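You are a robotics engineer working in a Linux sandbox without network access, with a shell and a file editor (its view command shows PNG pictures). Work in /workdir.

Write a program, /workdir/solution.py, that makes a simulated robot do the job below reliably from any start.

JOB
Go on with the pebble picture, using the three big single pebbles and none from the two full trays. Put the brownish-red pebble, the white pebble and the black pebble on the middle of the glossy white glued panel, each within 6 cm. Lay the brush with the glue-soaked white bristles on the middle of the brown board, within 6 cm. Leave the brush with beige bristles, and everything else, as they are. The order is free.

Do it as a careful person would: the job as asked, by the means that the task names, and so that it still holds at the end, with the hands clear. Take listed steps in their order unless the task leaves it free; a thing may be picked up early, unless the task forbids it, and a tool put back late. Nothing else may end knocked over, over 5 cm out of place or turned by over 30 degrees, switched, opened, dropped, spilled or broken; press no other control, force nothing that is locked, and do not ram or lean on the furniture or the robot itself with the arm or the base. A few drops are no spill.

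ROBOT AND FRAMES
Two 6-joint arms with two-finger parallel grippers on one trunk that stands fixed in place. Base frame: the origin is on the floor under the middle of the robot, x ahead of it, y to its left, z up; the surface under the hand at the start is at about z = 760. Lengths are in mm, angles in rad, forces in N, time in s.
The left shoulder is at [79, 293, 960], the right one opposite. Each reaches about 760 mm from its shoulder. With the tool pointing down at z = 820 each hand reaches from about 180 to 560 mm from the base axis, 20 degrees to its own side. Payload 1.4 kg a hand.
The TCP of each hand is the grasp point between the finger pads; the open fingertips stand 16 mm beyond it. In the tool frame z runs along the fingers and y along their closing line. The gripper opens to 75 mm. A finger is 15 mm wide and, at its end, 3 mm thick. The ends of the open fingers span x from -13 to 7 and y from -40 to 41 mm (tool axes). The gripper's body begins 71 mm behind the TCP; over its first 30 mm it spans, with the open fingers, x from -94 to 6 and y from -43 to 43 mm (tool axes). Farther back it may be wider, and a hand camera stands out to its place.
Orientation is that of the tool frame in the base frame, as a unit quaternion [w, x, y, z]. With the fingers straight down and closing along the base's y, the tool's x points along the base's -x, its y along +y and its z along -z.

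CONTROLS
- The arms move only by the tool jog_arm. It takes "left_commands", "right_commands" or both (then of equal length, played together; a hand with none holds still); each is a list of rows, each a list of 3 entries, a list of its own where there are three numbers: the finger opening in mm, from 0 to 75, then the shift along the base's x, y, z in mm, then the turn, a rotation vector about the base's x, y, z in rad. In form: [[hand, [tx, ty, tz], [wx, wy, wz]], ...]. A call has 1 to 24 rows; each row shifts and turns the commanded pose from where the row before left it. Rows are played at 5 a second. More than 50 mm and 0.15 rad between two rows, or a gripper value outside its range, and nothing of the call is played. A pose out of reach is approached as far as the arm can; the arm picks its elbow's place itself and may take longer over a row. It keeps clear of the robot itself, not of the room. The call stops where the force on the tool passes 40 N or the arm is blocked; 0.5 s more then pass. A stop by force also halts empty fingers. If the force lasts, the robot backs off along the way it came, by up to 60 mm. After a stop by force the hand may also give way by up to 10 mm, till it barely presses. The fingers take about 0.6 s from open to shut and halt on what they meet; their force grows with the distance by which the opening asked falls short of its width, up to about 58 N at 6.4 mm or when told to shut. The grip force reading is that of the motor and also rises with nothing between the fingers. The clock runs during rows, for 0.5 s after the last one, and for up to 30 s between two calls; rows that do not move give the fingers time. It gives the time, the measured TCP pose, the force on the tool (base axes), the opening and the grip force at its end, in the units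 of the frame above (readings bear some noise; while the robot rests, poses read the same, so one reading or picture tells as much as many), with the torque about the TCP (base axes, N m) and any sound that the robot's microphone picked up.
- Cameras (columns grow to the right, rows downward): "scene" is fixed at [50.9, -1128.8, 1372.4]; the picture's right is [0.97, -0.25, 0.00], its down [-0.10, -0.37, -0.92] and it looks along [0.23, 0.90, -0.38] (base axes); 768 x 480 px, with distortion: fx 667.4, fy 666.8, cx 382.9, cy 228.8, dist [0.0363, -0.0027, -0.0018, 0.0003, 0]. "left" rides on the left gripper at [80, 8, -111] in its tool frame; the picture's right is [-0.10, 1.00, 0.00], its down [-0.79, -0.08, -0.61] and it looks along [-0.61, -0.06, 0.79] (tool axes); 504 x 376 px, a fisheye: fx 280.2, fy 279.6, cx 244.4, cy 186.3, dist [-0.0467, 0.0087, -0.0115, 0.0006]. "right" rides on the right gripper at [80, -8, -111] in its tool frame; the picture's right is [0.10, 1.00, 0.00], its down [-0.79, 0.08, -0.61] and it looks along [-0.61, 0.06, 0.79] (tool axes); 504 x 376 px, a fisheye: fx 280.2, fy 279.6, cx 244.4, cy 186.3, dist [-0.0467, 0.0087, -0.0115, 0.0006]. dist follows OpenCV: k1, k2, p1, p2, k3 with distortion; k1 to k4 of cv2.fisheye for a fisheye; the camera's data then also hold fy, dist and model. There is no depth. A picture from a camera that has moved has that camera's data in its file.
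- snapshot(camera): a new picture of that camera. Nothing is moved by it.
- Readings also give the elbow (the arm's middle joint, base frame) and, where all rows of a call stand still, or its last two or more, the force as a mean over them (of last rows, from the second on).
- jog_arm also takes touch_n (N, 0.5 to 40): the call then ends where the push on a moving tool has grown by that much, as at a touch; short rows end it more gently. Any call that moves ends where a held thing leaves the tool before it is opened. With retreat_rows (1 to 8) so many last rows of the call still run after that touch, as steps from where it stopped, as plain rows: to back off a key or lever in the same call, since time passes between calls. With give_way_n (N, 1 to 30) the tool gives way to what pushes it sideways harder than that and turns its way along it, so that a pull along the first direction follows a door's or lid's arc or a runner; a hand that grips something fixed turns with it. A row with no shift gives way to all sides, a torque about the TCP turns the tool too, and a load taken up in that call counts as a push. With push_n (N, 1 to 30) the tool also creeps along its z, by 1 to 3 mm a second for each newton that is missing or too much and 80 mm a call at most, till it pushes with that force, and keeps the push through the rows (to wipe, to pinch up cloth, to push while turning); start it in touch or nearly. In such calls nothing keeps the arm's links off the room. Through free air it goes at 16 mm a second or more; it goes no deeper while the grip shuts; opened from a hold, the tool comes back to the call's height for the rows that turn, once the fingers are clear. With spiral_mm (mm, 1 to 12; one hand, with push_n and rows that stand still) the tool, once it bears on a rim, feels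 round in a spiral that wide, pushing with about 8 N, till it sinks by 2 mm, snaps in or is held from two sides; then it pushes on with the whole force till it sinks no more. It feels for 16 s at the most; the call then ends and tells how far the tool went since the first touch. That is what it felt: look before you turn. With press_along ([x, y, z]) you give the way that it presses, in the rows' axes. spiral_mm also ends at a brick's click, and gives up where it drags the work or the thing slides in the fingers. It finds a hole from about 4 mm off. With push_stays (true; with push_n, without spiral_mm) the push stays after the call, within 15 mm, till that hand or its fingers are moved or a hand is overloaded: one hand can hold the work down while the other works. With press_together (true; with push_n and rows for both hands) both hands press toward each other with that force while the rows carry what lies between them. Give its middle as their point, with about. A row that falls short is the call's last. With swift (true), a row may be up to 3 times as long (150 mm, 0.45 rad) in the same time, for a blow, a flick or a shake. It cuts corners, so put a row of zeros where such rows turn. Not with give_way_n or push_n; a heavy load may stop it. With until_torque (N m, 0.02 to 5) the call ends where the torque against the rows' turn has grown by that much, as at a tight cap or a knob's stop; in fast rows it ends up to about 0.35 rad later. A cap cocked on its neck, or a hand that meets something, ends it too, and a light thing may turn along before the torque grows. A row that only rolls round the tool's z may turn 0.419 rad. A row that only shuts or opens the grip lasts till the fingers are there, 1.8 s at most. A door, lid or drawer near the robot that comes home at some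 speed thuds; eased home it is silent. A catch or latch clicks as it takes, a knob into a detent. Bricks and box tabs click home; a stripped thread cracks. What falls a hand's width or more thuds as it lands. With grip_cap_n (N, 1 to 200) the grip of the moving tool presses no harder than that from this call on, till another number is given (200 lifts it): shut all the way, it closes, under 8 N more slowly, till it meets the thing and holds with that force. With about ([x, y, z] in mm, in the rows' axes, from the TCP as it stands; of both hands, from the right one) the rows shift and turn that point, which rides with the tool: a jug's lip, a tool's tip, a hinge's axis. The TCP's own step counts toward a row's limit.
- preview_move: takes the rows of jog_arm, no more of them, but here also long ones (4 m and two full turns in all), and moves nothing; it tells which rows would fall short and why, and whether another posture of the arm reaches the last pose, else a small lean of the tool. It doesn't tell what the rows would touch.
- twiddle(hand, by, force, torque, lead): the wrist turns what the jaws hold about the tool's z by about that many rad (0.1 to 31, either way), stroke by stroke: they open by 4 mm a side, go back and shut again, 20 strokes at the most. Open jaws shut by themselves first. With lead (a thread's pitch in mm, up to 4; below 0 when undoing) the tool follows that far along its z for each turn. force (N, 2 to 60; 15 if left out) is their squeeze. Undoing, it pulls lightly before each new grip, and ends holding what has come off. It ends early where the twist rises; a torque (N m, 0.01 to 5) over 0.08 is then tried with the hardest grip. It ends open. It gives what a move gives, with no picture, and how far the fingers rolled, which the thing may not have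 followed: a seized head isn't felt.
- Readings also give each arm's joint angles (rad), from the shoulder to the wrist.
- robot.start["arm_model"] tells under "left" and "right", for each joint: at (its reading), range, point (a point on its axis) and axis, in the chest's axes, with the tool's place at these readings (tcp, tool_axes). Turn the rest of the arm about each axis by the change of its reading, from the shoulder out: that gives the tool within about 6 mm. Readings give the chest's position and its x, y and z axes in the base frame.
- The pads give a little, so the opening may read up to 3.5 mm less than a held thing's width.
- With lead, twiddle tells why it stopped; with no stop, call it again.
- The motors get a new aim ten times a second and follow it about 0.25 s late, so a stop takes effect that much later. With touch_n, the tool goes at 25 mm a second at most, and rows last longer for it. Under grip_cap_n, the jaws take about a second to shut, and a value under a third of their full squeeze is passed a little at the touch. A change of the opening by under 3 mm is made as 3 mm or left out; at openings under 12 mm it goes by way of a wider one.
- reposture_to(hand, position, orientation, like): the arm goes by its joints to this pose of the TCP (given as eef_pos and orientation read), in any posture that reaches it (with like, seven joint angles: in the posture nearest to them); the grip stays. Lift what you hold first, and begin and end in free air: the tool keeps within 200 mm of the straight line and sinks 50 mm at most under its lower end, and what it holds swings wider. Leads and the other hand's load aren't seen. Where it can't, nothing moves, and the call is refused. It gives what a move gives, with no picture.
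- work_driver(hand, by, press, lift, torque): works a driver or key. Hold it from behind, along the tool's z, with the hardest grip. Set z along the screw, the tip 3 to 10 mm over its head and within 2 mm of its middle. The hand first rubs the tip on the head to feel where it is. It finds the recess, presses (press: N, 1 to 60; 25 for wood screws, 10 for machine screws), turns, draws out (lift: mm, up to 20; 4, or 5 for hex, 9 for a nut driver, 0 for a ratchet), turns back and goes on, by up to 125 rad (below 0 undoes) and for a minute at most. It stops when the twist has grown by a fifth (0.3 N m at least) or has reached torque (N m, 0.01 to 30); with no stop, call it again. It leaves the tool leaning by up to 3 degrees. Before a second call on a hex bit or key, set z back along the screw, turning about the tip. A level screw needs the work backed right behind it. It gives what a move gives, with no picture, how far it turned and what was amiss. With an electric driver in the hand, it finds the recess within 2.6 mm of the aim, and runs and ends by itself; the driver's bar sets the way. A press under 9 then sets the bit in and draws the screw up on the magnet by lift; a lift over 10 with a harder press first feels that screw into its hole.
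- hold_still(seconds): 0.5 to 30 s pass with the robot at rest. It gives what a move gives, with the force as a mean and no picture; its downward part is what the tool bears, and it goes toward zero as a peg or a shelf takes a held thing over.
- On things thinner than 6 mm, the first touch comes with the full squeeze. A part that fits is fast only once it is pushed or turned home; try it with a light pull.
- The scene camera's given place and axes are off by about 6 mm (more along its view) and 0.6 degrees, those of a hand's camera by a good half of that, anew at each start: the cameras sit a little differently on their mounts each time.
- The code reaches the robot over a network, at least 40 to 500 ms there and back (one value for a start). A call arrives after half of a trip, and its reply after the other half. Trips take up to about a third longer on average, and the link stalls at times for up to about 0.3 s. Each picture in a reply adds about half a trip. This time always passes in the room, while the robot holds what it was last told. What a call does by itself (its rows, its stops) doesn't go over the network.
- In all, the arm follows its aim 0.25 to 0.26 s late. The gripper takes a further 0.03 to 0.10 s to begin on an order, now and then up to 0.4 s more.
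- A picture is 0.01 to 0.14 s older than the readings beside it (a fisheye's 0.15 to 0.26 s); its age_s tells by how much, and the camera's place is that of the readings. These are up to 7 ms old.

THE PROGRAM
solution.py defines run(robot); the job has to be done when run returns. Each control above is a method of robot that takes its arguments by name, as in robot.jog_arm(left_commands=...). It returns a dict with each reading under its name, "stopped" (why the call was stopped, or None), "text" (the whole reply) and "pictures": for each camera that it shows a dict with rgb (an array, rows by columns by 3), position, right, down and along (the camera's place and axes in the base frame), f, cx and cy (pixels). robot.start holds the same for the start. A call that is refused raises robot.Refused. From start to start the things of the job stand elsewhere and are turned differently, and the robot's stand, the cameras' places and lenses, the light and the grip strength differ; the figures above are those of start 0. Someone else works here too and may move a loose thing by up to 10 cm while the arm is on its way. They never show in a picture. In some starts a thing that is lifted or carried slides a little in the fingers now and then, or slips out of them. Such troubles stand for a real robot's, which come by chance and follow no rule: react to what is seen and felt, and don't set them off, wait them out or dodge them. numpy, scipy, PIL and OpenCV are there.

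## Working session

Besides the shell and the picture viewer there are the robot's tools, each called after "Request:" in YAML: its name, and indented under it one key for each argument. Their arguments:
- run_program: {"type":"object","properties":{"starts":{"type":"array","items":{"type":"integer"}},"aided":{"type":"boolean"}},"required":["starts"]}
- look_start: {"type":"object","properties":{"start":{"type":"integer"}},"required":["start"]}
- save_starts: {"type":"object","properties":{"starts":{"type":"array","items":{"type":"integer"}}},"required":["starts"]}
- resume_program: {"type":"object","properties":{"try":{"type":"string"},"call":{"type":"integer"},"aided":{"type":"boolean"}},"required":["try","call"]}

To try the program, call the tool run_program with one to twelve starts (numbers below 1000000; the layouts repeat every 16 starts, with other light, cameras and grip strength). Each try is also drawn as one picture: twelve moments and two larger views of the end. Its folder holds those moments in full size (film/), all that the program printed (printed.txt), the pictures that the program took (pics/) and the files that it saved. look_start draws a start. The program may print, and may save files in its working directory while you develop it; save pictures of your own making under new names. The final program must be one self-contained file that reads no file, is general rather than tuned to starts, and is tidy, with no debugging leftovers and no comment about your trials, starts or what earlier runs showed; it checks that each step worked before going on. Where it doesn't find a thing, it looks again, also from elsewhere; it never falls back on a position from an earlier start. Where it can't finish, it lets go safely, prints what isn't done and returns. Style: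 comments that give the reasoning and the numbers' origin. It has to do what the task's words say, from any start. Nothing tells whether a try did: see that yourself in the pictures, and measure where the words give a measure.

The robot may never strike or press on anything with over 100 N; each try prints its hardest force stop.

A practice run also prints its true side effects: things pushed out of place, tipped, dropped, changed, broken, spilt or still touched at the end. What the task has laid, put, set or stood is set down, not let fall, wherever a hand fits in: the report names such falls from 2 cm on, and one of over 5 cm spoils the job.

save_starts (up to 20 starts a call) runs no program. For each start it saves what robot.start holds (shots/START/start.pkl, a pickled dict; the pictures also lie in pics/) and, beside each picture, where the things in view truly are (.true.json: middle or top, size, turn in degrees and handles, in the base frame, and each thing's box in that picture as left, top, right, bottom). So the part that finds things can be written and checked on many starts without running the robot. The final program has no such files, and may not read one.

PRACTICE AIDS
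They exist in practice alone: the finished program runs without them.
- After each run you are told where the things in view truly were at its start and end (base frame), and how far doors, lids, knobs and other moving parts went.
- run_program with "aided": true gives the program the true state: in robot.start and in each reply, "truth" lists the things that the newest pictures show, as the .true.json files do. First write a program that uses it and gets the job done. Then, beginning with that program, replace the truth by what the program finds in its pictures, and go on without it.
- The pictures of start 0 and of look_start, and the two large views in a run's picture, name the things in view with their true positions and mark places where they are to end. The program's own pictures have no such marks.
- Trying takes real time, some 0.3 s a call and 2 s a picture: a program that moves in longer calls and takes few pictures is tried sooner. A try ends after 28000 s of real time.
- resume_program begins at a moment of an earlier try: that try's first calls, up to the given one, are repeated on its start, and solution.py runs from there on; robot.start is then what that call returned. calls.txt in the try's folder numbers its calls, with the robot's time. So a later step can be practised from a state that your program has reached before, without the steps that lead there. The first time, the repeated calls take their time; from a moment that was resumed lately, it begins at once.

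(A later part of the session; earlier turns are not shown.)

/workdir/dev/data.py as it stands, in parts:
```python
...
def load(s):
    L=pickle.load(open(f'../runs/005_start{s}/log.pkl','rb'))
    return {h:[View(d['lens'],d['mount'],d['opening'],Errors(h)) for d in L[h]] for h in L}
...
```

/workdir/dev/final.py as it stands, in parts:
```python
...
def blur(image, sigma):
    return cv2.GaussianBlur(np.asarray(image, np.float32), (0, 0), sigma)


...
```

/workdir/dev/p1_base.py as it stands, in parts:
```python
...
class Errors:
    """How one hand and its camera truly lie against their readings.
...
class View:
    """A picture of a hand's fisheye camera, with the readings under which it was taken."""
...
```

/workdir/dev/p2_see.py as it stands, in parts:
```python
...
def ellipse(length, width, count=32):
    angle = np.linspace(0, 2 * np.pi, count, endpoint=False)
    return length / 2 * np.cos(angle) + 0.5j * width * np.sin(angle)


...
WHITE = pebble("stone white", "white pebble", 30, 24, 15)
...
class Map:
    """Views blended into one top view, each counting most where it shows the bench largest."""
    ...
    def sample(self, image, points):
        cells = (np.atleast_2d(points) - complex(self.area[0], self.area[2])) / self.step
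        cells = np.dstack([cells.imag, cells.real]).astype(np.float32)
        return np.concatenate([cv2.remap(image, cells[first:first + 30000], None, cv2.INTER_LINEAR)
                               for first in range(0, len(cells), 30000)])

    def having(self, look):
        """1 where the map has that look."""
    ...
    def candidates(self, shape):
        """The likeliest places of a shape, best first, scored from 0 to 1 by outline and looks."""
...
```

```bash
cd /workdir; cat dev/p5_job.py dev/dbg.py; cat dev/data.py
```

```text
# ---------------------------------------------------------------------------------------------
# The job

GOALS = {RED: PANEL, WHITE: PANEL, BLACK: PANEL, BRUSH: BOARD}
ON_GOAL = 50.0          # the job's 60, less the error of measuring it
# Poses (x, y, z, yaw, pitch) of the left hand for its survey; the right hand's are mirrored. The
# first three look along the beam, which would hide the near strip from any other side; the rest
# differ in height, reach and turn, so that each joint's error shows.
SURVEY = [(300, 330, 985, -1.57, 0), (300, 170, 985, -1.57, 0), (290, 20, 965, -1.57, 0), (330, 130, 980, 0, 0),
          (430, 130, 890, 0, 0), (470, 170, 890, -1.7, 0), (490, 120, 880, -0.4, 0.3)]
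PARKED = (300, 400, 980)        # high and to its own side, out of the other arm's way


def flat(position):
    return complex(position[0], position[1])


def angles_between(orientations, orientation):
    return Rotation.from_matrix(orientations @ orientation.T).magnitude()


class Job:
    def __init__(self, robot):
        self.arms = {hand: Arm(robot, hand) for hand in SIDE}
        self.known = {}                     # shape: where it was last seen or left
        self.clutter = np.array([], complex)
        self.bad_grips = {shape: [] for shape in GOALS}     # (orientation, what it costs from now on)

    # ---- looking

    def park(self, arm):
        place = np.array(PARKED) * [1, SIDE[arm.hand], 1]
        if np.linalg.norm(arm.position - place) > 40:
            arm.travel([*arm.position[:2], max(arm.position[2], 880)], arm.orientation)
            arm.travel(place, TOOL_DOWN)

    def use(self, hand):
        """That arm, once the other one is out of its way."""
        self.park(self.arms["left" if hand == "right" else "right"])
        return self.arms[hand]

    def ground_at(self, spot):
        for plate in (self.known.get(PANEL), self.known.get(BOARD)):
            if plate:
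                own, corner = plate.own(spot), plate.shape.corners[0]
                if abs(own.real) < corner.real and abs(own.imag) < corner.imag:
                    return PLATE_TOP
        return BENCH

    def obstacles(self, but):
        return Obstacles([thing for shape, thing in self.known.items() if shape is not but], self.clutter)

    def recognise(self, arm, shape, views, around=None):
        """Find a thing in views and note its place. What it lies on decides the plane of the map."""
        movable = shape in GOALS
        ground = self.ground_at(around) if movable and around is not None else BENCH
        thing = find(shape, views, arm.bench, around, ground)
        if thing and movable and self.ground_at(thing.spot) != ground:
            thing = find(shape, views, arm.bench, thing.spot, self.ground_at(thing.spot)) or thing
        if thing:
            self.known[shape] = thing
        return thing

    def survey(self, hand, shapes):
        """Photograph the bench, learn the hand's errors from it, and return the shapes not seen."""
        arm, side, views = self.use(hand), SIDE[hand], []
        arm.set_jaws(OPEN)
        arm.travel([*arm.position[:2], max(arm.position[2], 880)], arm.orientation)
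        for x, y, z, yaw, pitch in SURVEY:
            arm.travel([x, y * side, z], attitude(yaw * side, pitch))
            views.append(arm.look())
        if arm.bench is None:
            arm.errors, agreeing = calibrate(hand, views)
            arm.bench = bench_colour(views)
            self.clutter = np.r_[self.clutter, Map(views, WORK_AREA, BENCH + 10, 2, arm.bench).clutter()]
        return [shape for shape in shapes if not self.recognise(arm, shape, views)]

    def inspect(self, arm, shape, like=None):
        """Look closely where a thing should be, from up to three sides. Returns it, or None."""
        thing, views = self.known[shape], []
        poses = plan_look(arm.hand, thing, arm.orientation if like is None else like)
        arm.set_jaws(OPEN)
        while len(views) < 3 and (i := poses.best()) is not None:
            arm.travel(poses.position[i], poses.orientation[i])
            views.append(arm.look())
            seen = self.recognise(arm, shape, views[-1:], thing.spot)
            if seen or (len(views) > 1 and (seen := self.recognise(arm, shape, views, thing.spot))):
                return seen
            poses.cost[angles_between(poses.orientation, poses.orientation[i]) < 0.9] = np.inf
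        del self.known[shape]
        return None

    def search(self, shape):
        """Make sure that a thing's place is known, by new surveys if need be."""
        for hand in ("left", "right") if shape in (BRUSH, BOARD) else ("right", "left"):
            if shape not in self.known:
                self.survey(hand, [shape])
        return shape in self.known

    # ---- deciding

    def on_goal(self, shape):
        thing, goal = self.known.get(shape), self.known.get(GOALS[shape])
        return bool(thing and goal) and abs(thing.spot - goal.spot) < ON_GOAL

    def aim(self, hand, shape):
        """The brush goes to the very middle. The pebbles go to a triangle 28 from it, which
        leaves room for the fingers; its far corners come first, so that none is reached over."""
        middle = self.known[GOALS[shape]].spot
        if shape is BRUSH:
            return middle
        outward = np.exp(1j * azimuth(hand, [middle.real, middle.imag]))
        others = [self.known[other].spot for other in PEBBLES if other is not shape and other in self.known]
        places = middle + 28 * outward * np.exp(1j * np.radians([60, -60, 180, 120, -120, 0]))
        return max(places, key=lambda place: min([abs(place - other) for other in others] + [40]))

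    def meeting_place(self, obstacles):
        """A free spot between the arms, for a thing that no hand can both take and deliver."""
        places = grid(300, 380, -60, 60, 20)
        return min(places, key=lambda place: (obstacles.near(place + ellipse(90, 90), 30).max(), abs(place.imag)))

    def plan(self, shape, hands=tuple(SIDE)):
        """The cheapest (hand, pose of the grip, pose of the release), or None."""
        obstacles, plans = self.obstacles(shape), []
        for detour in (False, True):
            for hand in hands:
                aim = self.meeting_place(obstacles) if detour else self.aim(hand, shape)
                grips, grip_pitch = plan_grip(hand, self.known[shape], obstacles)
                for orientation, price in self.bad_grips[shape]:
                    grips.cost += price * np.maximum(1 - angles_between(grips.orientation, orientation) / 0.3, 0)
                releases, pitch = plan_release(hand, shape, aim, self.ground_at(aim), PITCHES, obstacles)
                # A pebble may be set down tilted; the long brush has to stay level.
                for grip_mask, mask in ([(grip_pitch == p, pitch == p) for p in PITCHES] if shape is BRUSH else [(True, True)]):
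                    costs = np.where(grip_mask, grips.cost, np.inf), np.where(mask, releases.cost, np.inf)
                    i, k = costs[0].argmin(), costs[1].argmin()
                    plans.append((costs[0][i] + costs[1][k], hand, grips.pose(i), releases.pose(k)))
            best = min(plans, key=lambda plan: plan[0])
            if np.isfinite(best[0]):
                return best[1:]
        return None

    # ---- handling

    def take(self, arm, shape, position, orientation):
        """Grip a thing from above and lift it. False, with the hand open again, if that failed."""
        thing = self.known[shape]
        if not arm.travel(position + LIFT * UP, orientation, stride=25):
            return False
        # A last look: it may have been moved while the hand came down.
        seen = self.recognise(arm, shape, [arm.look()], thing.spot)
        if seen:
            shift = seen.spot - thing.spot
            if abs(shift) > 8 or (shape is BRUSH and abs(wrap(seen.yaw - thing.yaw)) > 0.15):
                return False
            position = position + [shift.real, shift.imag, 0]
        # The ground is felt for, as the height is known to 3 mm only. A touch well above it means
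        # that a finger has come down on something.
        if arm.sink(position) and arm.position[2] < position[2] - tip_gap(shape) + 5.5:
            arm.ease_up(position, tip_gap(shape))
            arm.set_jaws(0)
            # The widths between the pads, which give by up to 3.5.
            low, high = (7, 22) if shape is BRUSH else (10, 33)
            if low < arm.opening < high:
                arm.move(position + (LIFT + 4) * UP, orientation, stride=12)
                return True
        self.bad_grips[shape].append((orientation, 4))
        self.let_go(arm)
        return False

    def let_go(self, arm):
        """Open just enough to clear what is between the fingers, and rise."""
        arm.set_jaws(min(max(arm.opening, 20) + 14, OPEN))
        arm.move(arm.position + (LIFT + 4) * UP, arm.orientation, stride=12)

    def deliver(self, arm, shape, position, orientation):
        """Carry a held thing there and set it down. Wherever it ends, its likely place is noted."""
        above = position + LIFT * UP
        for _ in range(3):
            if not arm.holding or arm.travel(above, orientation, stride=25):
                break
        if arm.holding:
            arm.sink(position)
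        spot = flat(arm.position + 8 * arm.orientation[:, 2])
        self.known[shape] = Found(shape, spot, 0, 0, self.ground_at(spot))
        self.let_go(arm)

    def check(self, arm, shape):
        """See anew where a thing and its goal lie."""
        for each in (shape, GOALS[shape]):
            if each in self.known:
                self.inspect(arm, each)

    def move(self, shape):
        """One attempt to bring a thing to its goal."""
        if not (self.search(shape) and self.search(GOALS[shape]) and (plan := self.plan(shape))):
            return
        hand, (_, orientation), _ = plan
        arm, expected = self.use(hand), self.known[shape].spot
        seen = self.inspect(arm, shape, orientation)
        # A thing that has been moved is seen at a slant; the next attempt looks at it squarely.
        if not seen or abs(seen.spot - expected) > 25:
            return
        arm.set_jaws(jaw_opening(shape))
        for _ in range(25):
            if not (plan := self.plan(shape, [hand])):
                return
            _, grip, release = plan
            if arm.can_come_down(*grip):
                if self.take(arm, shape, *grip):
                    self.deliver(arm, shape, *release)
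                    self.check(arm, shape)
                return
            self.bad_grips[shape].append((grip[1], 6))

    def run(self):
        self.survey("left", [PANEL, BOARD, *GOALS])
        self.survey("right", [PANEL, *PEBBLES])
        for shape in GOALS:
            for _ in range(7):
                if not self.on_goal(shape):
                    self.move(shape)
        for arm in self.arms.values():
            self.park(arm)


def run(robot):
    job = Job(robot)
    job.run()
    for shape, goal in GOALS.items():
        if not job.on_goal(shape):
            print(f"Not done: the {shape.name} was not seen on the middle of the {goal.name}.")


# ======== debugging wrapper (development only)
import pickle, time
_LOG=open('log.txt','w'); _V=[]; _T=[0.]; _N=[0]
def _w(*a):
    print('%6.1f #%3d'%(_T[0],_N[0]),*a,file=_LOG); _LOG.flush()
def _ang(R):
    y,p,r=Rotation.from_matrix(R@TOOL_DOWN).as_euler('ZYX',degrees=True); return '(%d %d %d)'%(round(y),round(-p),round(r))
_f=lambda v:'['+' '.join('%.1f'%x for x in v)+']'
_note=Arm._note
def _n(self,reply):
    _note(self,reply); _T[0]=reply['clock']; self.force=reply[self.hand+'_force']; self.gf=reply[self.hand+'_grip_force']
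    if reply['stopped']: _w('     stop',self.hand,reply['stopped']); _E.append('STOP:'+reply['stopped'][:70])
    for k in reply:
        if 'sound' in k or 'hear' in k: _w('     SOUND',reply[k])
Arm._note=_n
def _wrapm(name):
    fn=getattr(Arm,name)
    def g(self,*a,**k):
        n=_N[0]; r=fn(self,*a,**k)
        if n==_N[0]: return r
        extra='err '+_f(self.position-a[0]) if name!='set_jaws' else str(a[0])
        _w('   ',self.hand[0],name,extra,'n',_N[0]-n,'->',r,_f(self.position),_ang(self.orientation),'op %.1f gf %.0f'%(self.opening,self.gf),'lead',_f(self.lead)); return r
    setattr(Arm,name,g)
for _m in('move','sink','ease_up','set_jaws','can_come_down'): _wrapm(_m)
_look=Arm.look
def _l(self):
    v=_look(self); _V.append((self.hand,v)); _w('    look',len(_V)-1); return v
Arm.look=_l
_find=find
def find(shape,views,bench,around=None,ground=BENCH):
    r=_find(shape,views,bench,around,ground)
    _w('  find',shape.name,[i for i,(h,v) in enumerate(_V) if any(v is u for u in views)],ground,None if around is None else np.round(around),'=>',r and '%.1f %.1f yaw %d score %.2f'%(r.spot.real,r.spot.imag,np.degrees(r.yaw),r.score)); return r
def _wrapj(name):
    fn=getattr(Job,name)
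    def g(self,*a,**k):
        _w(name.upper(),*[x.name if isinstance(x,Shape) else x if isinstance(x,str) else '' for x in a]); r=fn(self,*a,**k)
        if name=='take' and not r: _w('TAKE FAILED'); _E.append('takefail:'+a[1].name[:5])
        if name=='inspect' and not r: _w('INSPECT FAILED'); _E.append('unseen:'+a[1].name[:5])
        if name in('move','survey'): _E.append(name[0]+':'+(a[0].name[:5] if name=='move' else a[0][0]))
        return r
    setattr(Job,name,g)
_E=[]
for _m in('survey','inspect','take','deliver','move'): _wrapj(_m)
_init=Job.__init__; _J=[]
def _i(self,robot): _init(self,robot); _J.append(self)
Job.__init__=_i
_run=run
class _R:
    def __init__(s,r): s._r=r; s.start=r.start; s.Refused=r.Refused
    def __getattr__(s,k):
        def g(**kw):
            _N[0]+=1
            r=getattr(s._r,k)(**kw)
            for line in r['text'].splitlines():
                if any(w in line.lower() for w in('sound','thud','heard','short','slid','slip')): _w('     TEXT',line[:200])
            return r
        return g
def run(robot):
    try: _run(_R(robot))
    finally:
        J=_J[0]
        pickle.dump(dict(views=[(h,v.lens,v.mount,v.opening) for h,v in _V],errors={h:a.errors.values for h,a in J.arms.items()},bench={h:a.bench for h,a in J.arms.items()},
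            known={s.name:(t.spot,t.yaw,t.score,t.ground) for s,t in J.known.items()}),open('log.pkl','wb'))
        print(' '.join(_E),'t=%d'%_T[0])
import pickle, json, time, sys, glob
exec(open('p1_base.py').read()+open('p2_see.py').read()+open('p3_plan.py').read())
STARTS=[6,9,18,20,21,24,25,26,27,28,31,33]
def load(s):
    L=pickle.load(open(f'../runs/005_start{s}/log.pkl','rb'))
    return {h:[View(d['lens'],d['mount'],d['opening'],Errors(h)) for d in L[h]] for h in L}
def truth(s):
    T={}
    for c in ('scene','left','right'):
        for t in json.load(open(f'../shots/{s%16}/pics/000_{c}.true.json'))['things']:
            key=(t['name'],tuple(t.get('centre',t.get('top',[0]))))
            T[key]=t
    return list(T.values())
def loadc(s):
    C=pickle.load(open('calib.pkl','rb')); V=load(s)
    for h in V:
        for v in V[h]: v.correct(Errors(h,C[s,h]))
    return V
def mosaic(views,area=WORK_AREA,height=766,step=1.):
    acc=0;wt=0
    for v in views:
        t=TopView(v,area,height,step)
        rgb=cv2.remap(v.rgb,t.pixels,None,cv2.INTER_LINEAR).astype(np.float32)
        x,y=np.meshgrid(np.arange(area[0],area[1],step),np.arange(area[2],area[3],step),indexing='ij')
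        d=np.sqrt((x-v.place[0])**2+(y-v.place[1])**2+(height-v.place[2])**2)
        w=(t.seen*((v.place[2]-height)/d**2*100)**4)[...,None]
        acc=acc+rgb*w; wt=wt+w
    return (acc/(wt+1e-12)).astype(np.uint8)
def tpos(s):
    D={}
    for t in truth(s):
        if t['name'] in('glued panel','brown board') and 'top' in t: D[t['name']]=(complex(*t['top'][:2]),np.radians(t['yaw']+90))
        elif 'centre' not in t: pass
        elif 'large' in t['name'] and t['foot_top_z'][0]<762: D[{17:'brownish-red pebble',15:'white pebble',12:'black pebble'}[t['size'][2]]]=(complex(*t['centre'][:2]),np.radians(t['yaw']))
        elif t['name']=='glue brush': D[t['name']]=(complex(*t['centre'][:2]),np.radians(t['yaw']))
    return D
```

```bash
cd /workdir; ls runs/009_start0 runs/009_start0/film; cat runs/009_start0/log.txt | cut -c1-190 | sed -n 30,150p
```

```text
runs/009_start0:
calls.txt
film
film.png
log.pkl
log.txt
pics
printed.txt
solution.py

runs/009_start0/film:
00_0s.png
01_21s.png
02_52s.png
03_75s.png
04_98s.png
05_116s.png
06_144s.png
07_174s.png
08_207s.png
09_247s.png
10_308s.png
11_349s.png
  57.0 # 22     look 7
  59.6 # 23     r move err [0.0 0.9 0.9] n 1 -> True [300.0 -169.1 985.9] (90 0 0) op 75.0 gf 0 lead [0.0 -0.9 -0.9]
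  59.6 # 24     look 8
  62.2 # 25     r move err [1.3 -0.8 -1.0] n 1 -> True [291.3 -20.8 964.0] (90 0 0) op 75.0 gf 0 lead [-1.3 0.8 1.0]
  62.2 # 26     look 9
  67.2 # 27     r move err [1.2 1.4 -2.0] n 1 -> True [331.2 -128.6 978.0] (0 -1 0) op 75.0 gf 0 lead [-1.2 -1.4 2.0]
  67.2 # 28     look 10
  69.6 # 29     r move err [-5.1 1.5 2.4] n 1 -> True [424.9 -128.5 892.4] (-1 0 0) op 75.0 gf 0 lead [5.1 -1.5 -2.4]
  69.6 # 30     look 11
  74.8 # 31     r move err [-0.9 0.1 -5.0] n 1 -> True [469.1 -169.9 885.0] (97 0 1) op 75.0 gf 0 lead [0.9 -0.1 5.0]
  74.8 # 32     look 12
  79.8 # 33     r move err [-1.4 -1.9 -5.2] n 1 -> True [488.6 -121.9 874.8] (24 17 -1) op 75.0 gf 0 lead [1.4 1.9 5.2]
  79.8 # 34     look 13
  79.8 # 34   find glued panel [7, 8, 9, 10, 11, 12, 13] 760.0 None => 520.2 -153.7 yaw 47 score 0.83
  79.8 # 34   find brownish-red pebble [7, 8, 9, 10, 11, 12, 13] 760.0 None => 319.2 -120.0 yaw 117 score 0.95
  79.8 # 34   find white pebble [7, 8, 9, 10, 11, 12, 13] 760.0 None => 225.8 80.8 yaw 75 score 0.84
  79.8 # 34   find black pebble [7, 8, 9, 10, 11, 12, 13] 760.0 None => 240.4 -170.8 yaw 152 score 0.95
  79.8 # 34 MOVE brownish-red pebble
  79.8 # 34 INSPECT  brownish-red pebble 
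  93.0 # 35     r move err [0.1 -0.2 -1.6] n 1 -> True [319.2 -120.2 857.4] (109 1 1) op 75.0 gf 0 lead [-0.1 0.3 1.7]
  93.0 # 36     look 14
  93.0 # 36   find brownish-red pebble [14] 760.0 (319-120j) => 319.4 -121.0 yaw 114 score 0.95
  96.2 # 38     r set_jaws 48.0 n 2 -> None [318.1 -121.7 857.2] (110 1 0) op 47.0 gf 0 lead [1.0 1.7 1.8]
  96.2 # 39     r can_come_down err [-1.3 -0.7 78.7] n 1 -> True [318.1 -121.7 857.2] (110 1 0) op 47.0 gf 0 lead [1.0 1.7 1.8]
  96.2 # 39 TAKE  brownish-red pebble  
  97.9 # 40     r move err [1.2 0.3 3.3] n 1 -> True [320.6 -120.7 813.8] (114 1 -1) op 47.0 gf 0 lead [-1.2 -0.2 -3.4]
  97.9 # 41     look 15
  97.9 # 41   find brownish-red pebble [15] 760.0 (319-121j) => 319.2 -121.6 yaw 120 score 0.95
 109.9 # 54     r sink err [0.4 0.2 -3.0] n 13 -> True [319.6 -121.4 775.5] (114 1 -1) op 47.0 gf 1 lead [-0.5 -1.0 -11.3]
 118.0 # 63     r ease_up err [-0.3 -0.3 -0.4] n 9 -> None [319.0 -121.9 778.1] (114 1 0) op 47.0 gf 0 lead [0.6 -1.1 -0.8]
 120.8 # 65     r set_jaws 0 n 2 -> None [320.3 -121.9 778.0] (114 0 -1) op 22.4 gf 28 lead [-0.7 -1.1 -0.7]
 122.7 # 66     r move err [-2.7 -2.8 -4.9] n 1 -> True [316.6 -124.4 809.6] (114 0 1) op 22.4 gf 28 lead [2.6 2.8 5.0]
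 122.7 # 66 DELIVER  brownish-red pebble  
 128.2 # 67     r move err [-2.4 0.3 3.0] n 1 -> True [520.8 -127.2 822.8] (21 16 0) op 22.4 gf 29 lead [2.4 -0.3 -3.0]
 140.7 # 81     r sink err [0.4 0.4 -3.8] n 14 -> True [523.6 -127.0 784.0] (21 17 0) op 22.4 gf 29 lead [-0.7 -0.2 -13.8]
 142.5 # 83     r set_jaws 36.4 n 2 -> None [523.9 -126.7 782.6] (21 16 0) op 36.4 gf 0 lead [-1.0 -0.5 -12.4]
 144.4 # 84     r move err [-3.6 -1.5 -10.1] n 1 -> True [520.4 -128.2 808.6] (21 15 -1) op 36.4 gf 0 lead [3.4 1.5 10.2]
 144.4 # 84 INSPECT  brownish-red pebble
 146.4 # 86     r set_jaws 75.0 n 2 -> None [520.6 -128.3 808.8] (21 15 -1) op 75.0 gf 0 lead [3.2 1.6 10.0]
 147.9 # 87     r move err [-0.8 -1.5 -6.2] n 1 -> True [503.7 -135.5 857.6] (20 16 0) op 75.0 gf 0 lead [0.7 1.5 6.2]
 147.9 # 88     look 16
 147.9 # 88   find brownish-red pebble [16] 768.0 (526-126j) => 529.8 -125.2 yaw 23 score 0.91
 147.9 # 88 INSPECT  glued panel
 150.1 # 89     r move err [-1.6 3.0 -3.8] n 1 -> True [436.2 -180.7 914.2] (20 8 0) op 75.0 gf 0 lead [1.5 -3.1 3.8]
 150.1 # 90     look 17
 150.1 # 90   find glued panel [17] 760.0 (520-154j) => 520.4 -154.7 yaw 46 score 0.74
 150.1 # 90 MOVE white pebble
 150.1 # 90 INSPECT  white pebble 
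 155.8 # 91     r move err [1.7 -0.6 2.5] n 1 -> True [227.5 80.2 858.8] (60 1 0) op 75.0 gf 0 lead [-1.7 0.6 -2.6]
 155.8 # 92     look 18
 155.8 # 92   find white pebble [18] 760.0 (226+81j) => 223.8 80.8 yaw 71 score 0.86
 159.0 # 94     r set_jaws 48.0 n 2 -> None [227.2 80.6 858.9] (60 1 0) op 47.0 gf 0 lead [-1.4 0.2 -2.7]
 159.0 # 95     r can_come_down err [3.4 -0.2 80.4] n 1 -> True [227.2 80.6 858.9] (60 1 0) op 47.0 gf 0 lead [-1.4 0.2 -2.7]
 159.0 # 95 TAKE  white pebble  
 160.7 # 96     r move err [0.9 0.3 6.5] n 1 -> True [224.7 81.2 817.0] (60 0 0) op 47.0 gf 0 lead [-0.9 -0.2 -6.5]
 160.7 # 97     look 19
 160.7 # 97   find white pebble [19] 760.0 (224+81j) => 222.9 80.4 yaw 71 score 0.83
 173.6 #111     r sink err [0.6 1.1 -2.9] n 14 -> True [223.5 81.5 775.6] (60 0 0) op 47.0 gf 0 lead [-0.8 -4.9 -14.7]
 179.8 #118     r ease_up err [0.2 -0.4 2.3] n 7 -> None [223.1 80.0 780.8] (60 0 0) op 47.0 gf 0 lead [0.8 0.2 -4.8]
 182.6 #120     r set_jaws 0 n 2 -> None [224.3 81.4 779.8] (60 0 0) op 21.4 gf 28 lead [-0.4 -1.2 -3.8]
 184.5 #121     r move err [-1.1 -4.8 -7.2] n 1 -> True [221.8 75.7 807.3] (60 -1 0) op 21.4 gf 28 lead [1.1 4.7 7.4]
 184.5 #121 DELIVER  white pebble  
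 191.1 #123     r move err [-2.7 0.4 3.0] n 2 -> True [534.8 -176.8 822.9] (44 23 0) op 21.4 gf 28 lead [2.7 -0.4 -3.0]
 202.8 #136     r sink err [5.4 1.9 -0.3] n 13 -> True [542.8 -175.2 787.6] (45 25 -1) op 21.4 gf 28 lead [-12.5 -3.5 -15.0]
 204.8 #138     r set_jaws 35.4 n 2 -> None [538.9 -175.6 784.1] (45 25 -1) op 35.3 gf 0 lead [-8.6 -3.1 -11.4]
 206.7 #139     r move err [-5.1 -0.6 -9.2] n 1 -> True [533.8 -176.2 811.0] (44 22 1) op 35.3 gf 0 lead [5.0 0.6 9.5]
 206.7 #139 INSPECT  white pebble
 209.0 #141     r set_jaws 75.0 n 2 -> None [534.2 -176.1 812.1] (44 22 1) op 75.0 gf 0 lead [4.7 0.5 8.3]
 210.5 #142     r move err [-3.1 -2.5 -7.3] n 1 -> True [525.2 -189.8 853.8] (41 16 0) op 75.0 gf 0 lead [2.9 2.5 7.4]
 210.5 #143     look 20
 210.5 #143   find white pebble [20] 768.0 (545-173j) => None
 214.4 #144     r move err [0.6 -2.1 4.2] n 1 -> True [524.9 -167.4 865.3] (-20 17 0) op 75.0 gf 0 lead [-0.5 2.1 -4.3]
 214.4 #145     look 21
 214.4 #145   find white pebble [21] 768.0 (545-173j) => None
 214.4 #145   find white pebble [20, 21] 768.0 (545-173j) => None
 223.3 #147     r move err [-2.3 -2.3 -6.0] n 2 -> True [537.4 -165.5 857.5] (119 -7 1) op 75.0 gf 0 lead [2.2 2.4 6.1]
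 223.3 #148     look 22
 223.3 #148   find white pebble [22] 768.0 (545-173j) => 552.9 -171.3 yaw 35 score 0.73
 223.3 #148 INSPECT  glued panel
 227.9 #149     r move err [-1.3 -0.4 -3.6] n 1 -> True [475.2 -231.1 914.4] (61 6 -1) op 75.0 gf 0 lead [1.2 0.3 3.5]
 227.9 #150     look 23
 227.9 #150   find glued panel [23] 760.0 (520-155j) => 525.8 -154.0 yaw 48 score 0.71
 227.9 #150 MOVE black pebble
 227.9 #150 INSPECT  black pebble 
 234.1 #151     r move err [0.1 -1.4 0.1] n 1 -> True [240.5 -172.2 853.8] (-30 1 -1) op 75.0 gf 0 lead [-0.1 1.3 -0.3]
 234.1 #152     look 24
 234.1 #152   find black pebble [24] 760.0 (240-171j) => 236.6 -168.0 yaw 149 score 0.94
 237.9 #154     r set_jaws 48.0 n 2 -> None [240.6 -172.4 853.8] (-30 1 -1) op 47.0 gf 0 lead [-0.2 1.5 -0.3]
 237.9 #155     r can_come_down err [4.0 -4.4 75.3] n 1 -> True [240.6 -172.4 853.8] (-30 1 -1) op 47.0 gf 0 lead [-0.2 1.5 -0.3]
 237.9 #155 TAKE  black pebble  
 239.7 #156     r move err [1.6 -0.9 3.0] n 1 -> True [238.2 -168.9 813.5] (-31 0 1) op 47.0 gf 0 lead [-1.6 0.9 -3.0]
 239.7 #157     look 25
 239.7 #157   find black pebble [25] 760.0 (237-168j) => 236.1 -168.5 yaw 145 score 0.93
 250.7 #169     r sink err [-0.2 -0.0 -2.0] n 12 -> True [235.8 -168.5 776.5] (-31 0 0) op 47.0 gf 0 lead [-0.0 0.6 -9.2]
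 253.4 #172     r ease_up err [-0.1 -0.4 -1.0] n 3 -> None [236.0 -168.9 777.5] (-31 0 0) op 47.0 gf 0 lead [2.7 2.5 -3.1]
 256.4 #174     r set_jaws 0 n 2 -> None [236.7 -168.3 776.7] (-31 0 0) op 20.9 gf 28 lead [2.0 1.9 -2.3]
 258.3 #175     r move err [-3.2 -2.5 -4.5] n 1 -> True [232.9 -171.0 810.0] (-31 0 0) op 20.9 gf 28 lead [3.1 2.5 4.6]
 258.3 #175 DELIVER  black pebble  
 262.8 #176     r move err [-1.4 0.9 4.5] n 1 -> True [496.4 -162.8 823.8] (47 8 0) op 20.9 gf 28 lead [1.4 -0.9 -4.5]
 274.4 #189     r sink err [1.5 0.4 -5.0] n 13 -> True [499.3 -163.3 782.3] (47 8 0) op 20.9 gf 28 lead [-0.0 0.3 -11.1]
 276.2 #191     r set_jaws 34.9 n 2 -> None [499.9 -163.0 782.2] (47 8 0) op 34.8 gf 0 lead [-0.6 0.0 -11.0]
 278.1 #192     r move err [-4.6 -1.8 -7.7] n 1 -> True [495.3 -164.8 810.5] (47 7 1) op 34.9 gf 0 lead [4.5 1.8 7.9]
 278.1 #192 INSPECT  black pebble
 280.1 #194     r set_jaws 75.0 n 2 -> None [496.0 -164.0 812.3] (47 7 1) op 74.9 gf 0 lead [3.8 1.0 6.1]
 281.6 #195     r move err [-2.5 1.7 -5.7] n 1 -> True [490.2 -169.5 855.1] (50 8 0) op 74.9 gf 0 lead [2.4 -1.8 5.8]
 281.6 #196     look 26
 281.6 #196   find black pebble [26] 768.0 (500-162j) => 501.2 -163.0 yaw 51 score 0.94
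 281.6 #196 INSPECT  glued panel
 283.6 #197     r move err [1.7 1.3 -5.7] n 1 -> True [471.0 -219.9 912.4] (50 8 0) op 74.9 gf 0 lead [-1.8 -1.4 5.6]
 283.6 #198     look 27
 283.6 #198   find glued panel [27] 760.0 (526-154j) => 524.1 -152.7 yaw 49 score 0.70
 283.6 #198 MOVE glue brush
 286.7 #199     r move err [-0.3 -0.2 -0.3] n 1 -> True [470.7 -220.1 912.1] (50 8 0) op 74.9 gf 0 lead [0.3 0.2 0.3]
 290.0 #200     r move err [4.3 0.1 -2.0] n 1 -> True [304.3 -399.9 978.0] (1 0 0) op 74.9 gf 0 lead [-4.3 -0.1 2.0]
 290.0 #200 INSPECT  glue brush 
 292.7 #201     l move err [-0.3 -0.3 2.1] n 1 -> True [277.7 243.4 906.1] (-40 1 0) op 75.0 gf 0 lead [0.2 0.3 -2.2]
 292.7 #202     look 28
 292.7 #202   find glue brush [28] 760.0 (299+226j) => 297.3 224.8 yaw 142 score 0.94
 296.5 #204     l set_jaws 38.0 n 2 -> None [277.3 242.9 905.3] (-40 1 0) op 38.2 gf 0 lead [0.6 0.8 -1.3]
 296.5 #205     l can_come_down err [-14.7 14.1 127.5] n 1 -> True [277.3 242.9 905.3] (-40 1 0) op 38.2 gf 0 lead [0.6 0.8 -1.3]
 296.5 #205 TAKE  glue brush  
```

View /workdir/start0/pics/000_scene.png

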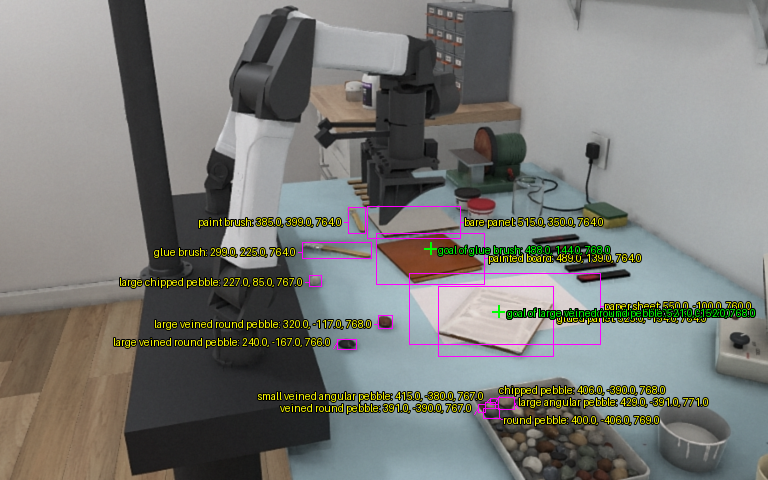

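```bash
cd /workdir/dev; export OMP_NUM_THREADS=1; cat > rl.py <<'E'
# helpers to replay a run's log
import pickle, glob, sys, re
exec(open('p1_base.py').read()+open('p2_see.py').read()+open('p3_plan.py').read())
def runlog(path):
    L=pickle.load(open(f'../runs/{path}/log.pkl','rb'))
    V=[View(lens,mount,op,Errors(h,L['errors'][h])) for h,lens,mount,op in L['views']]
    for v,(h,*_) in zip(V,L['views']): v.hand=h; v.bench=L['bench'][h]
    return V,L
def show(chart,gain=1):
    c=chart.colour; 
    g=c[...,0]-(c[...,1]-c[...,2])/3; r=g+c[...,1]; b=g-c[...,2]
    return np.clip(np.exp(np.dstack([b,g,r])+np.log([150,140,120]))*gain,0,255).astype(np.uint8)
E
cat > d1.py <<'E'
exec(open('rl.py').read())
V,L=runlog('009_start0')
ims=[cv2.resize(V[i].rgb[...,::-1],None,fx=1,fy=1) for i in (20,21,22)]
tops=[]
for i in (20,21,22):
    a=545-173j; r=60
    ch=Map([V[i]],(a.real-r,a.real+r,a.imag-r,a.imag+r),775.5,1.25,V[i].bench)
    print(i,[(np.round(c.spot),round(c.score,2)) for c in ch.candidates(WHITE)])
    p=551-172j
    print('colour at pebble',ch.sample(ch.colour,np.array([[p]]))[0,0],'panel',np.median(ch.sample(ch.colour,p+ellipse(60,60)[None])[0],0))
    t=np.hstack([show(ch),cv2.cvtColor((ch.having('plain')*255).astype(np.uint8),cv2.COLOR_GRAY2BGR)])
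    t2=np.hstack([cv2.cvtColor((ch.having('stone white')*255).astype(np.uint8),cv2.COLOR_GRAY2BGR),cv2.cvtColor(np.clip(np.sqrt(ch.strength)*8000,0,255).astype(np.uint8),cv2.COLOR_GRAY2BGR)])
    tops.append(cv2.resize(np.vstack([t,t2]),(504,504),interpolation=cv2.INTER_CUBIC))
cv2.imwrite('/tmp/a.png',np.vstack([np.hstack(ims),np.hstack(tops)]))
E
python d1.py
```

```text
20 [(np.complex128(550-173j), 0.55), (np.complex128(578-150j), 0.41), (np.complex128(574-184j), 0.34), (np.complex128(515-208j), 0.29), (np.complex128(558-202j), 0.27)]
colour at pebble [-0.00615172  0.14756538  0.08865552] panel [0.0162324  0.17433453 0.06028051]
21 [(np.complex128(545-164j), 0.53), (np.complex128(527-193j), 0.41), (np.complex128(554-196j), 0.32), (np.complex128(533-222j), 0.3), (np.complex128(510-169j), 0.28)]
colour at pebble [0.11129348 0.15752918 0.08435974] panel [0.13203353 0.17439702 0.05855312]
22 [(np.complex128(552-171j), 0.72), (np.complex128(566-198j), 0.3), (np.complex128(518-173j), 0.22), (np.complex128(581-183j), 0.18), (np.complex128(536-153j), 0.17)]
colour at pebble [-0.00171103  0.15287715  0.08753283] panel [0.17438039 0.18056965 0.06192119]<string>:464: RuntimeWarning: overflow encountered in multiply
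```

View /tmp/a.png

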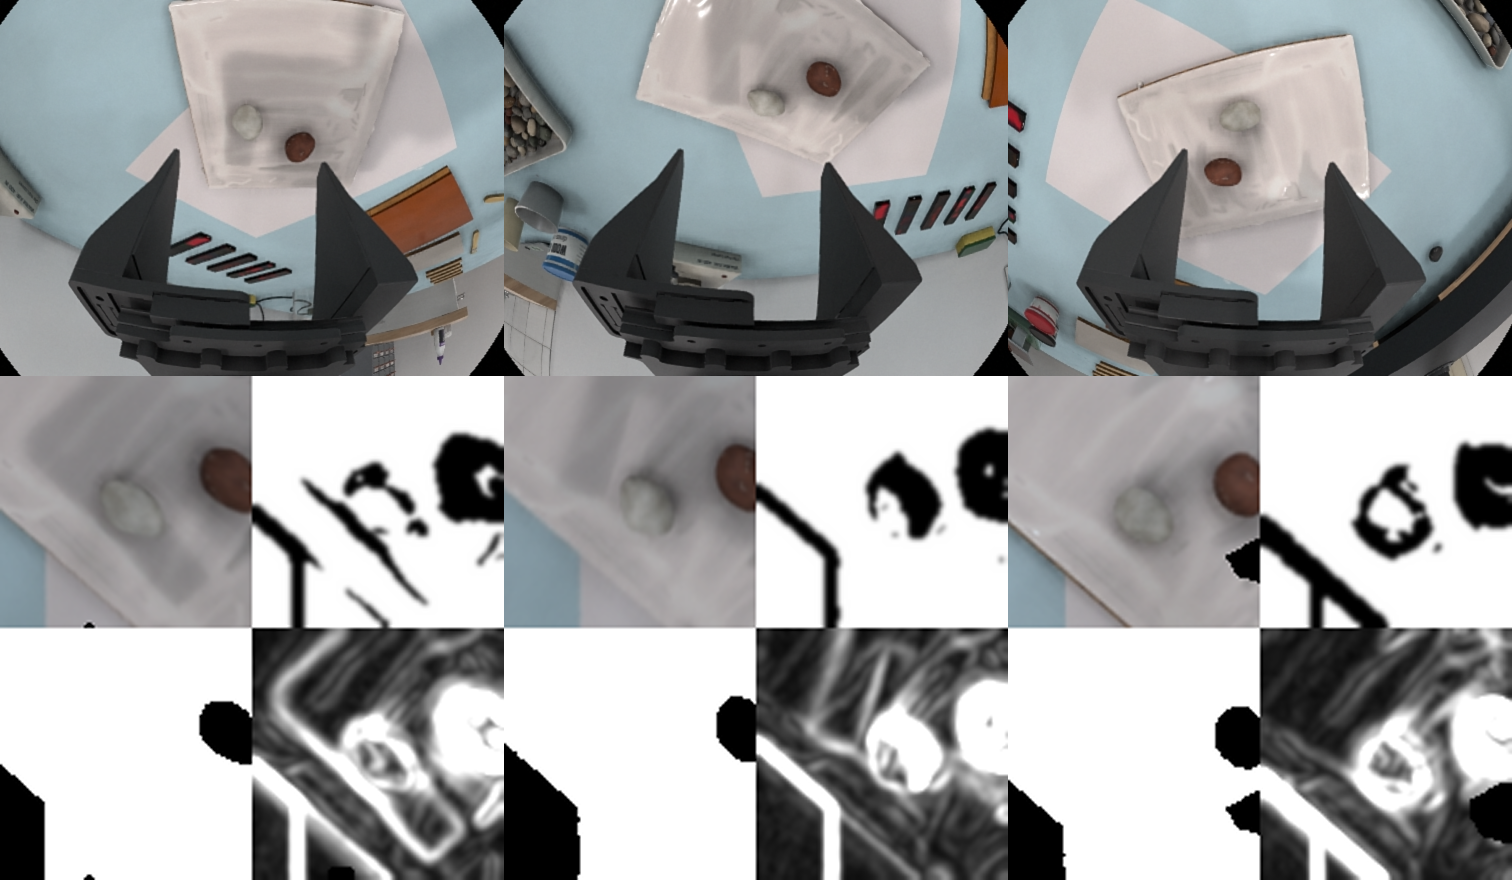

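```bash
cd /workdir/dev; export OMP_NUM_THREADS=1; grep -n "find white" ../runs/009_start2/log.txt; cat > d2.py <<'E'
exec(open('rl.py').read())
rows=[]
for run,idx,a in (('009_start0',(20,21,22,23,26,27),545-173j),('009_start2',(20,21,22,23,24,25),None)):
    V,L=runlog(run)
    if a is None: a=L['known']['white pebble'][0]
    tops=[]
    for i in idx:
        r=75
        ch=Map([V[i]],(a.real-r,a.real+r,a.imag-r,a.imag+r),775.5,1.25,V[i].bench)
        tint=blur(ch.colour[...,2]-ch.colour[...,1],1)
        t=np.vstack([show(ch),cv2.cvtColor(np.clip((tint+0.16)*1600,0,255).astype(np.uint8),cv2.COLOR_GRAY2BGR)])
        tops.append(cv2.resize(t,(250,500),interpolation=cv2.INTER_CUBIC))
    rows.append(np.hstack(tops))
cv2.imwrite('/tmp/a.png',np.vstack(rows))
E
python d2.py 2>/dev/null
```

```text
22:  31.7 # 17   find white pebble [0, 1, 2, 3, 4, 5, 6] 760.0 None => 301.7 13.7 yaw 35 score 0.85
45:  74.7 # 34   find white pebble [7, 8, 9, 10, 11, 12, 13] 760.0 None => 304.6 9.2 yaw 46 score 0.88
80: 134.5 # 88   find white pebble [18] 760.0 (305+9j) => 302.1 9.6 yaw 46 score 0.86
86: 138.4 # 93   find white pebble [19] 760.0 (302+10j) => 301.7 8.7 yaw 50 score 0.84
100: 180.1 #139   find white pebble [20] 768.0 (505-117j) => None
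103: 183.8 #141   find white pebble [21] 768.0 (505-117j) => None
104: 183.8 #141   find white pebble [20, 21] 768.0 (505-117j) => None
107: 190.8 #144   find white pebble [22] 768.0 (505-117j) => 510.4 -115.8 yaw 46 score 0.72
```

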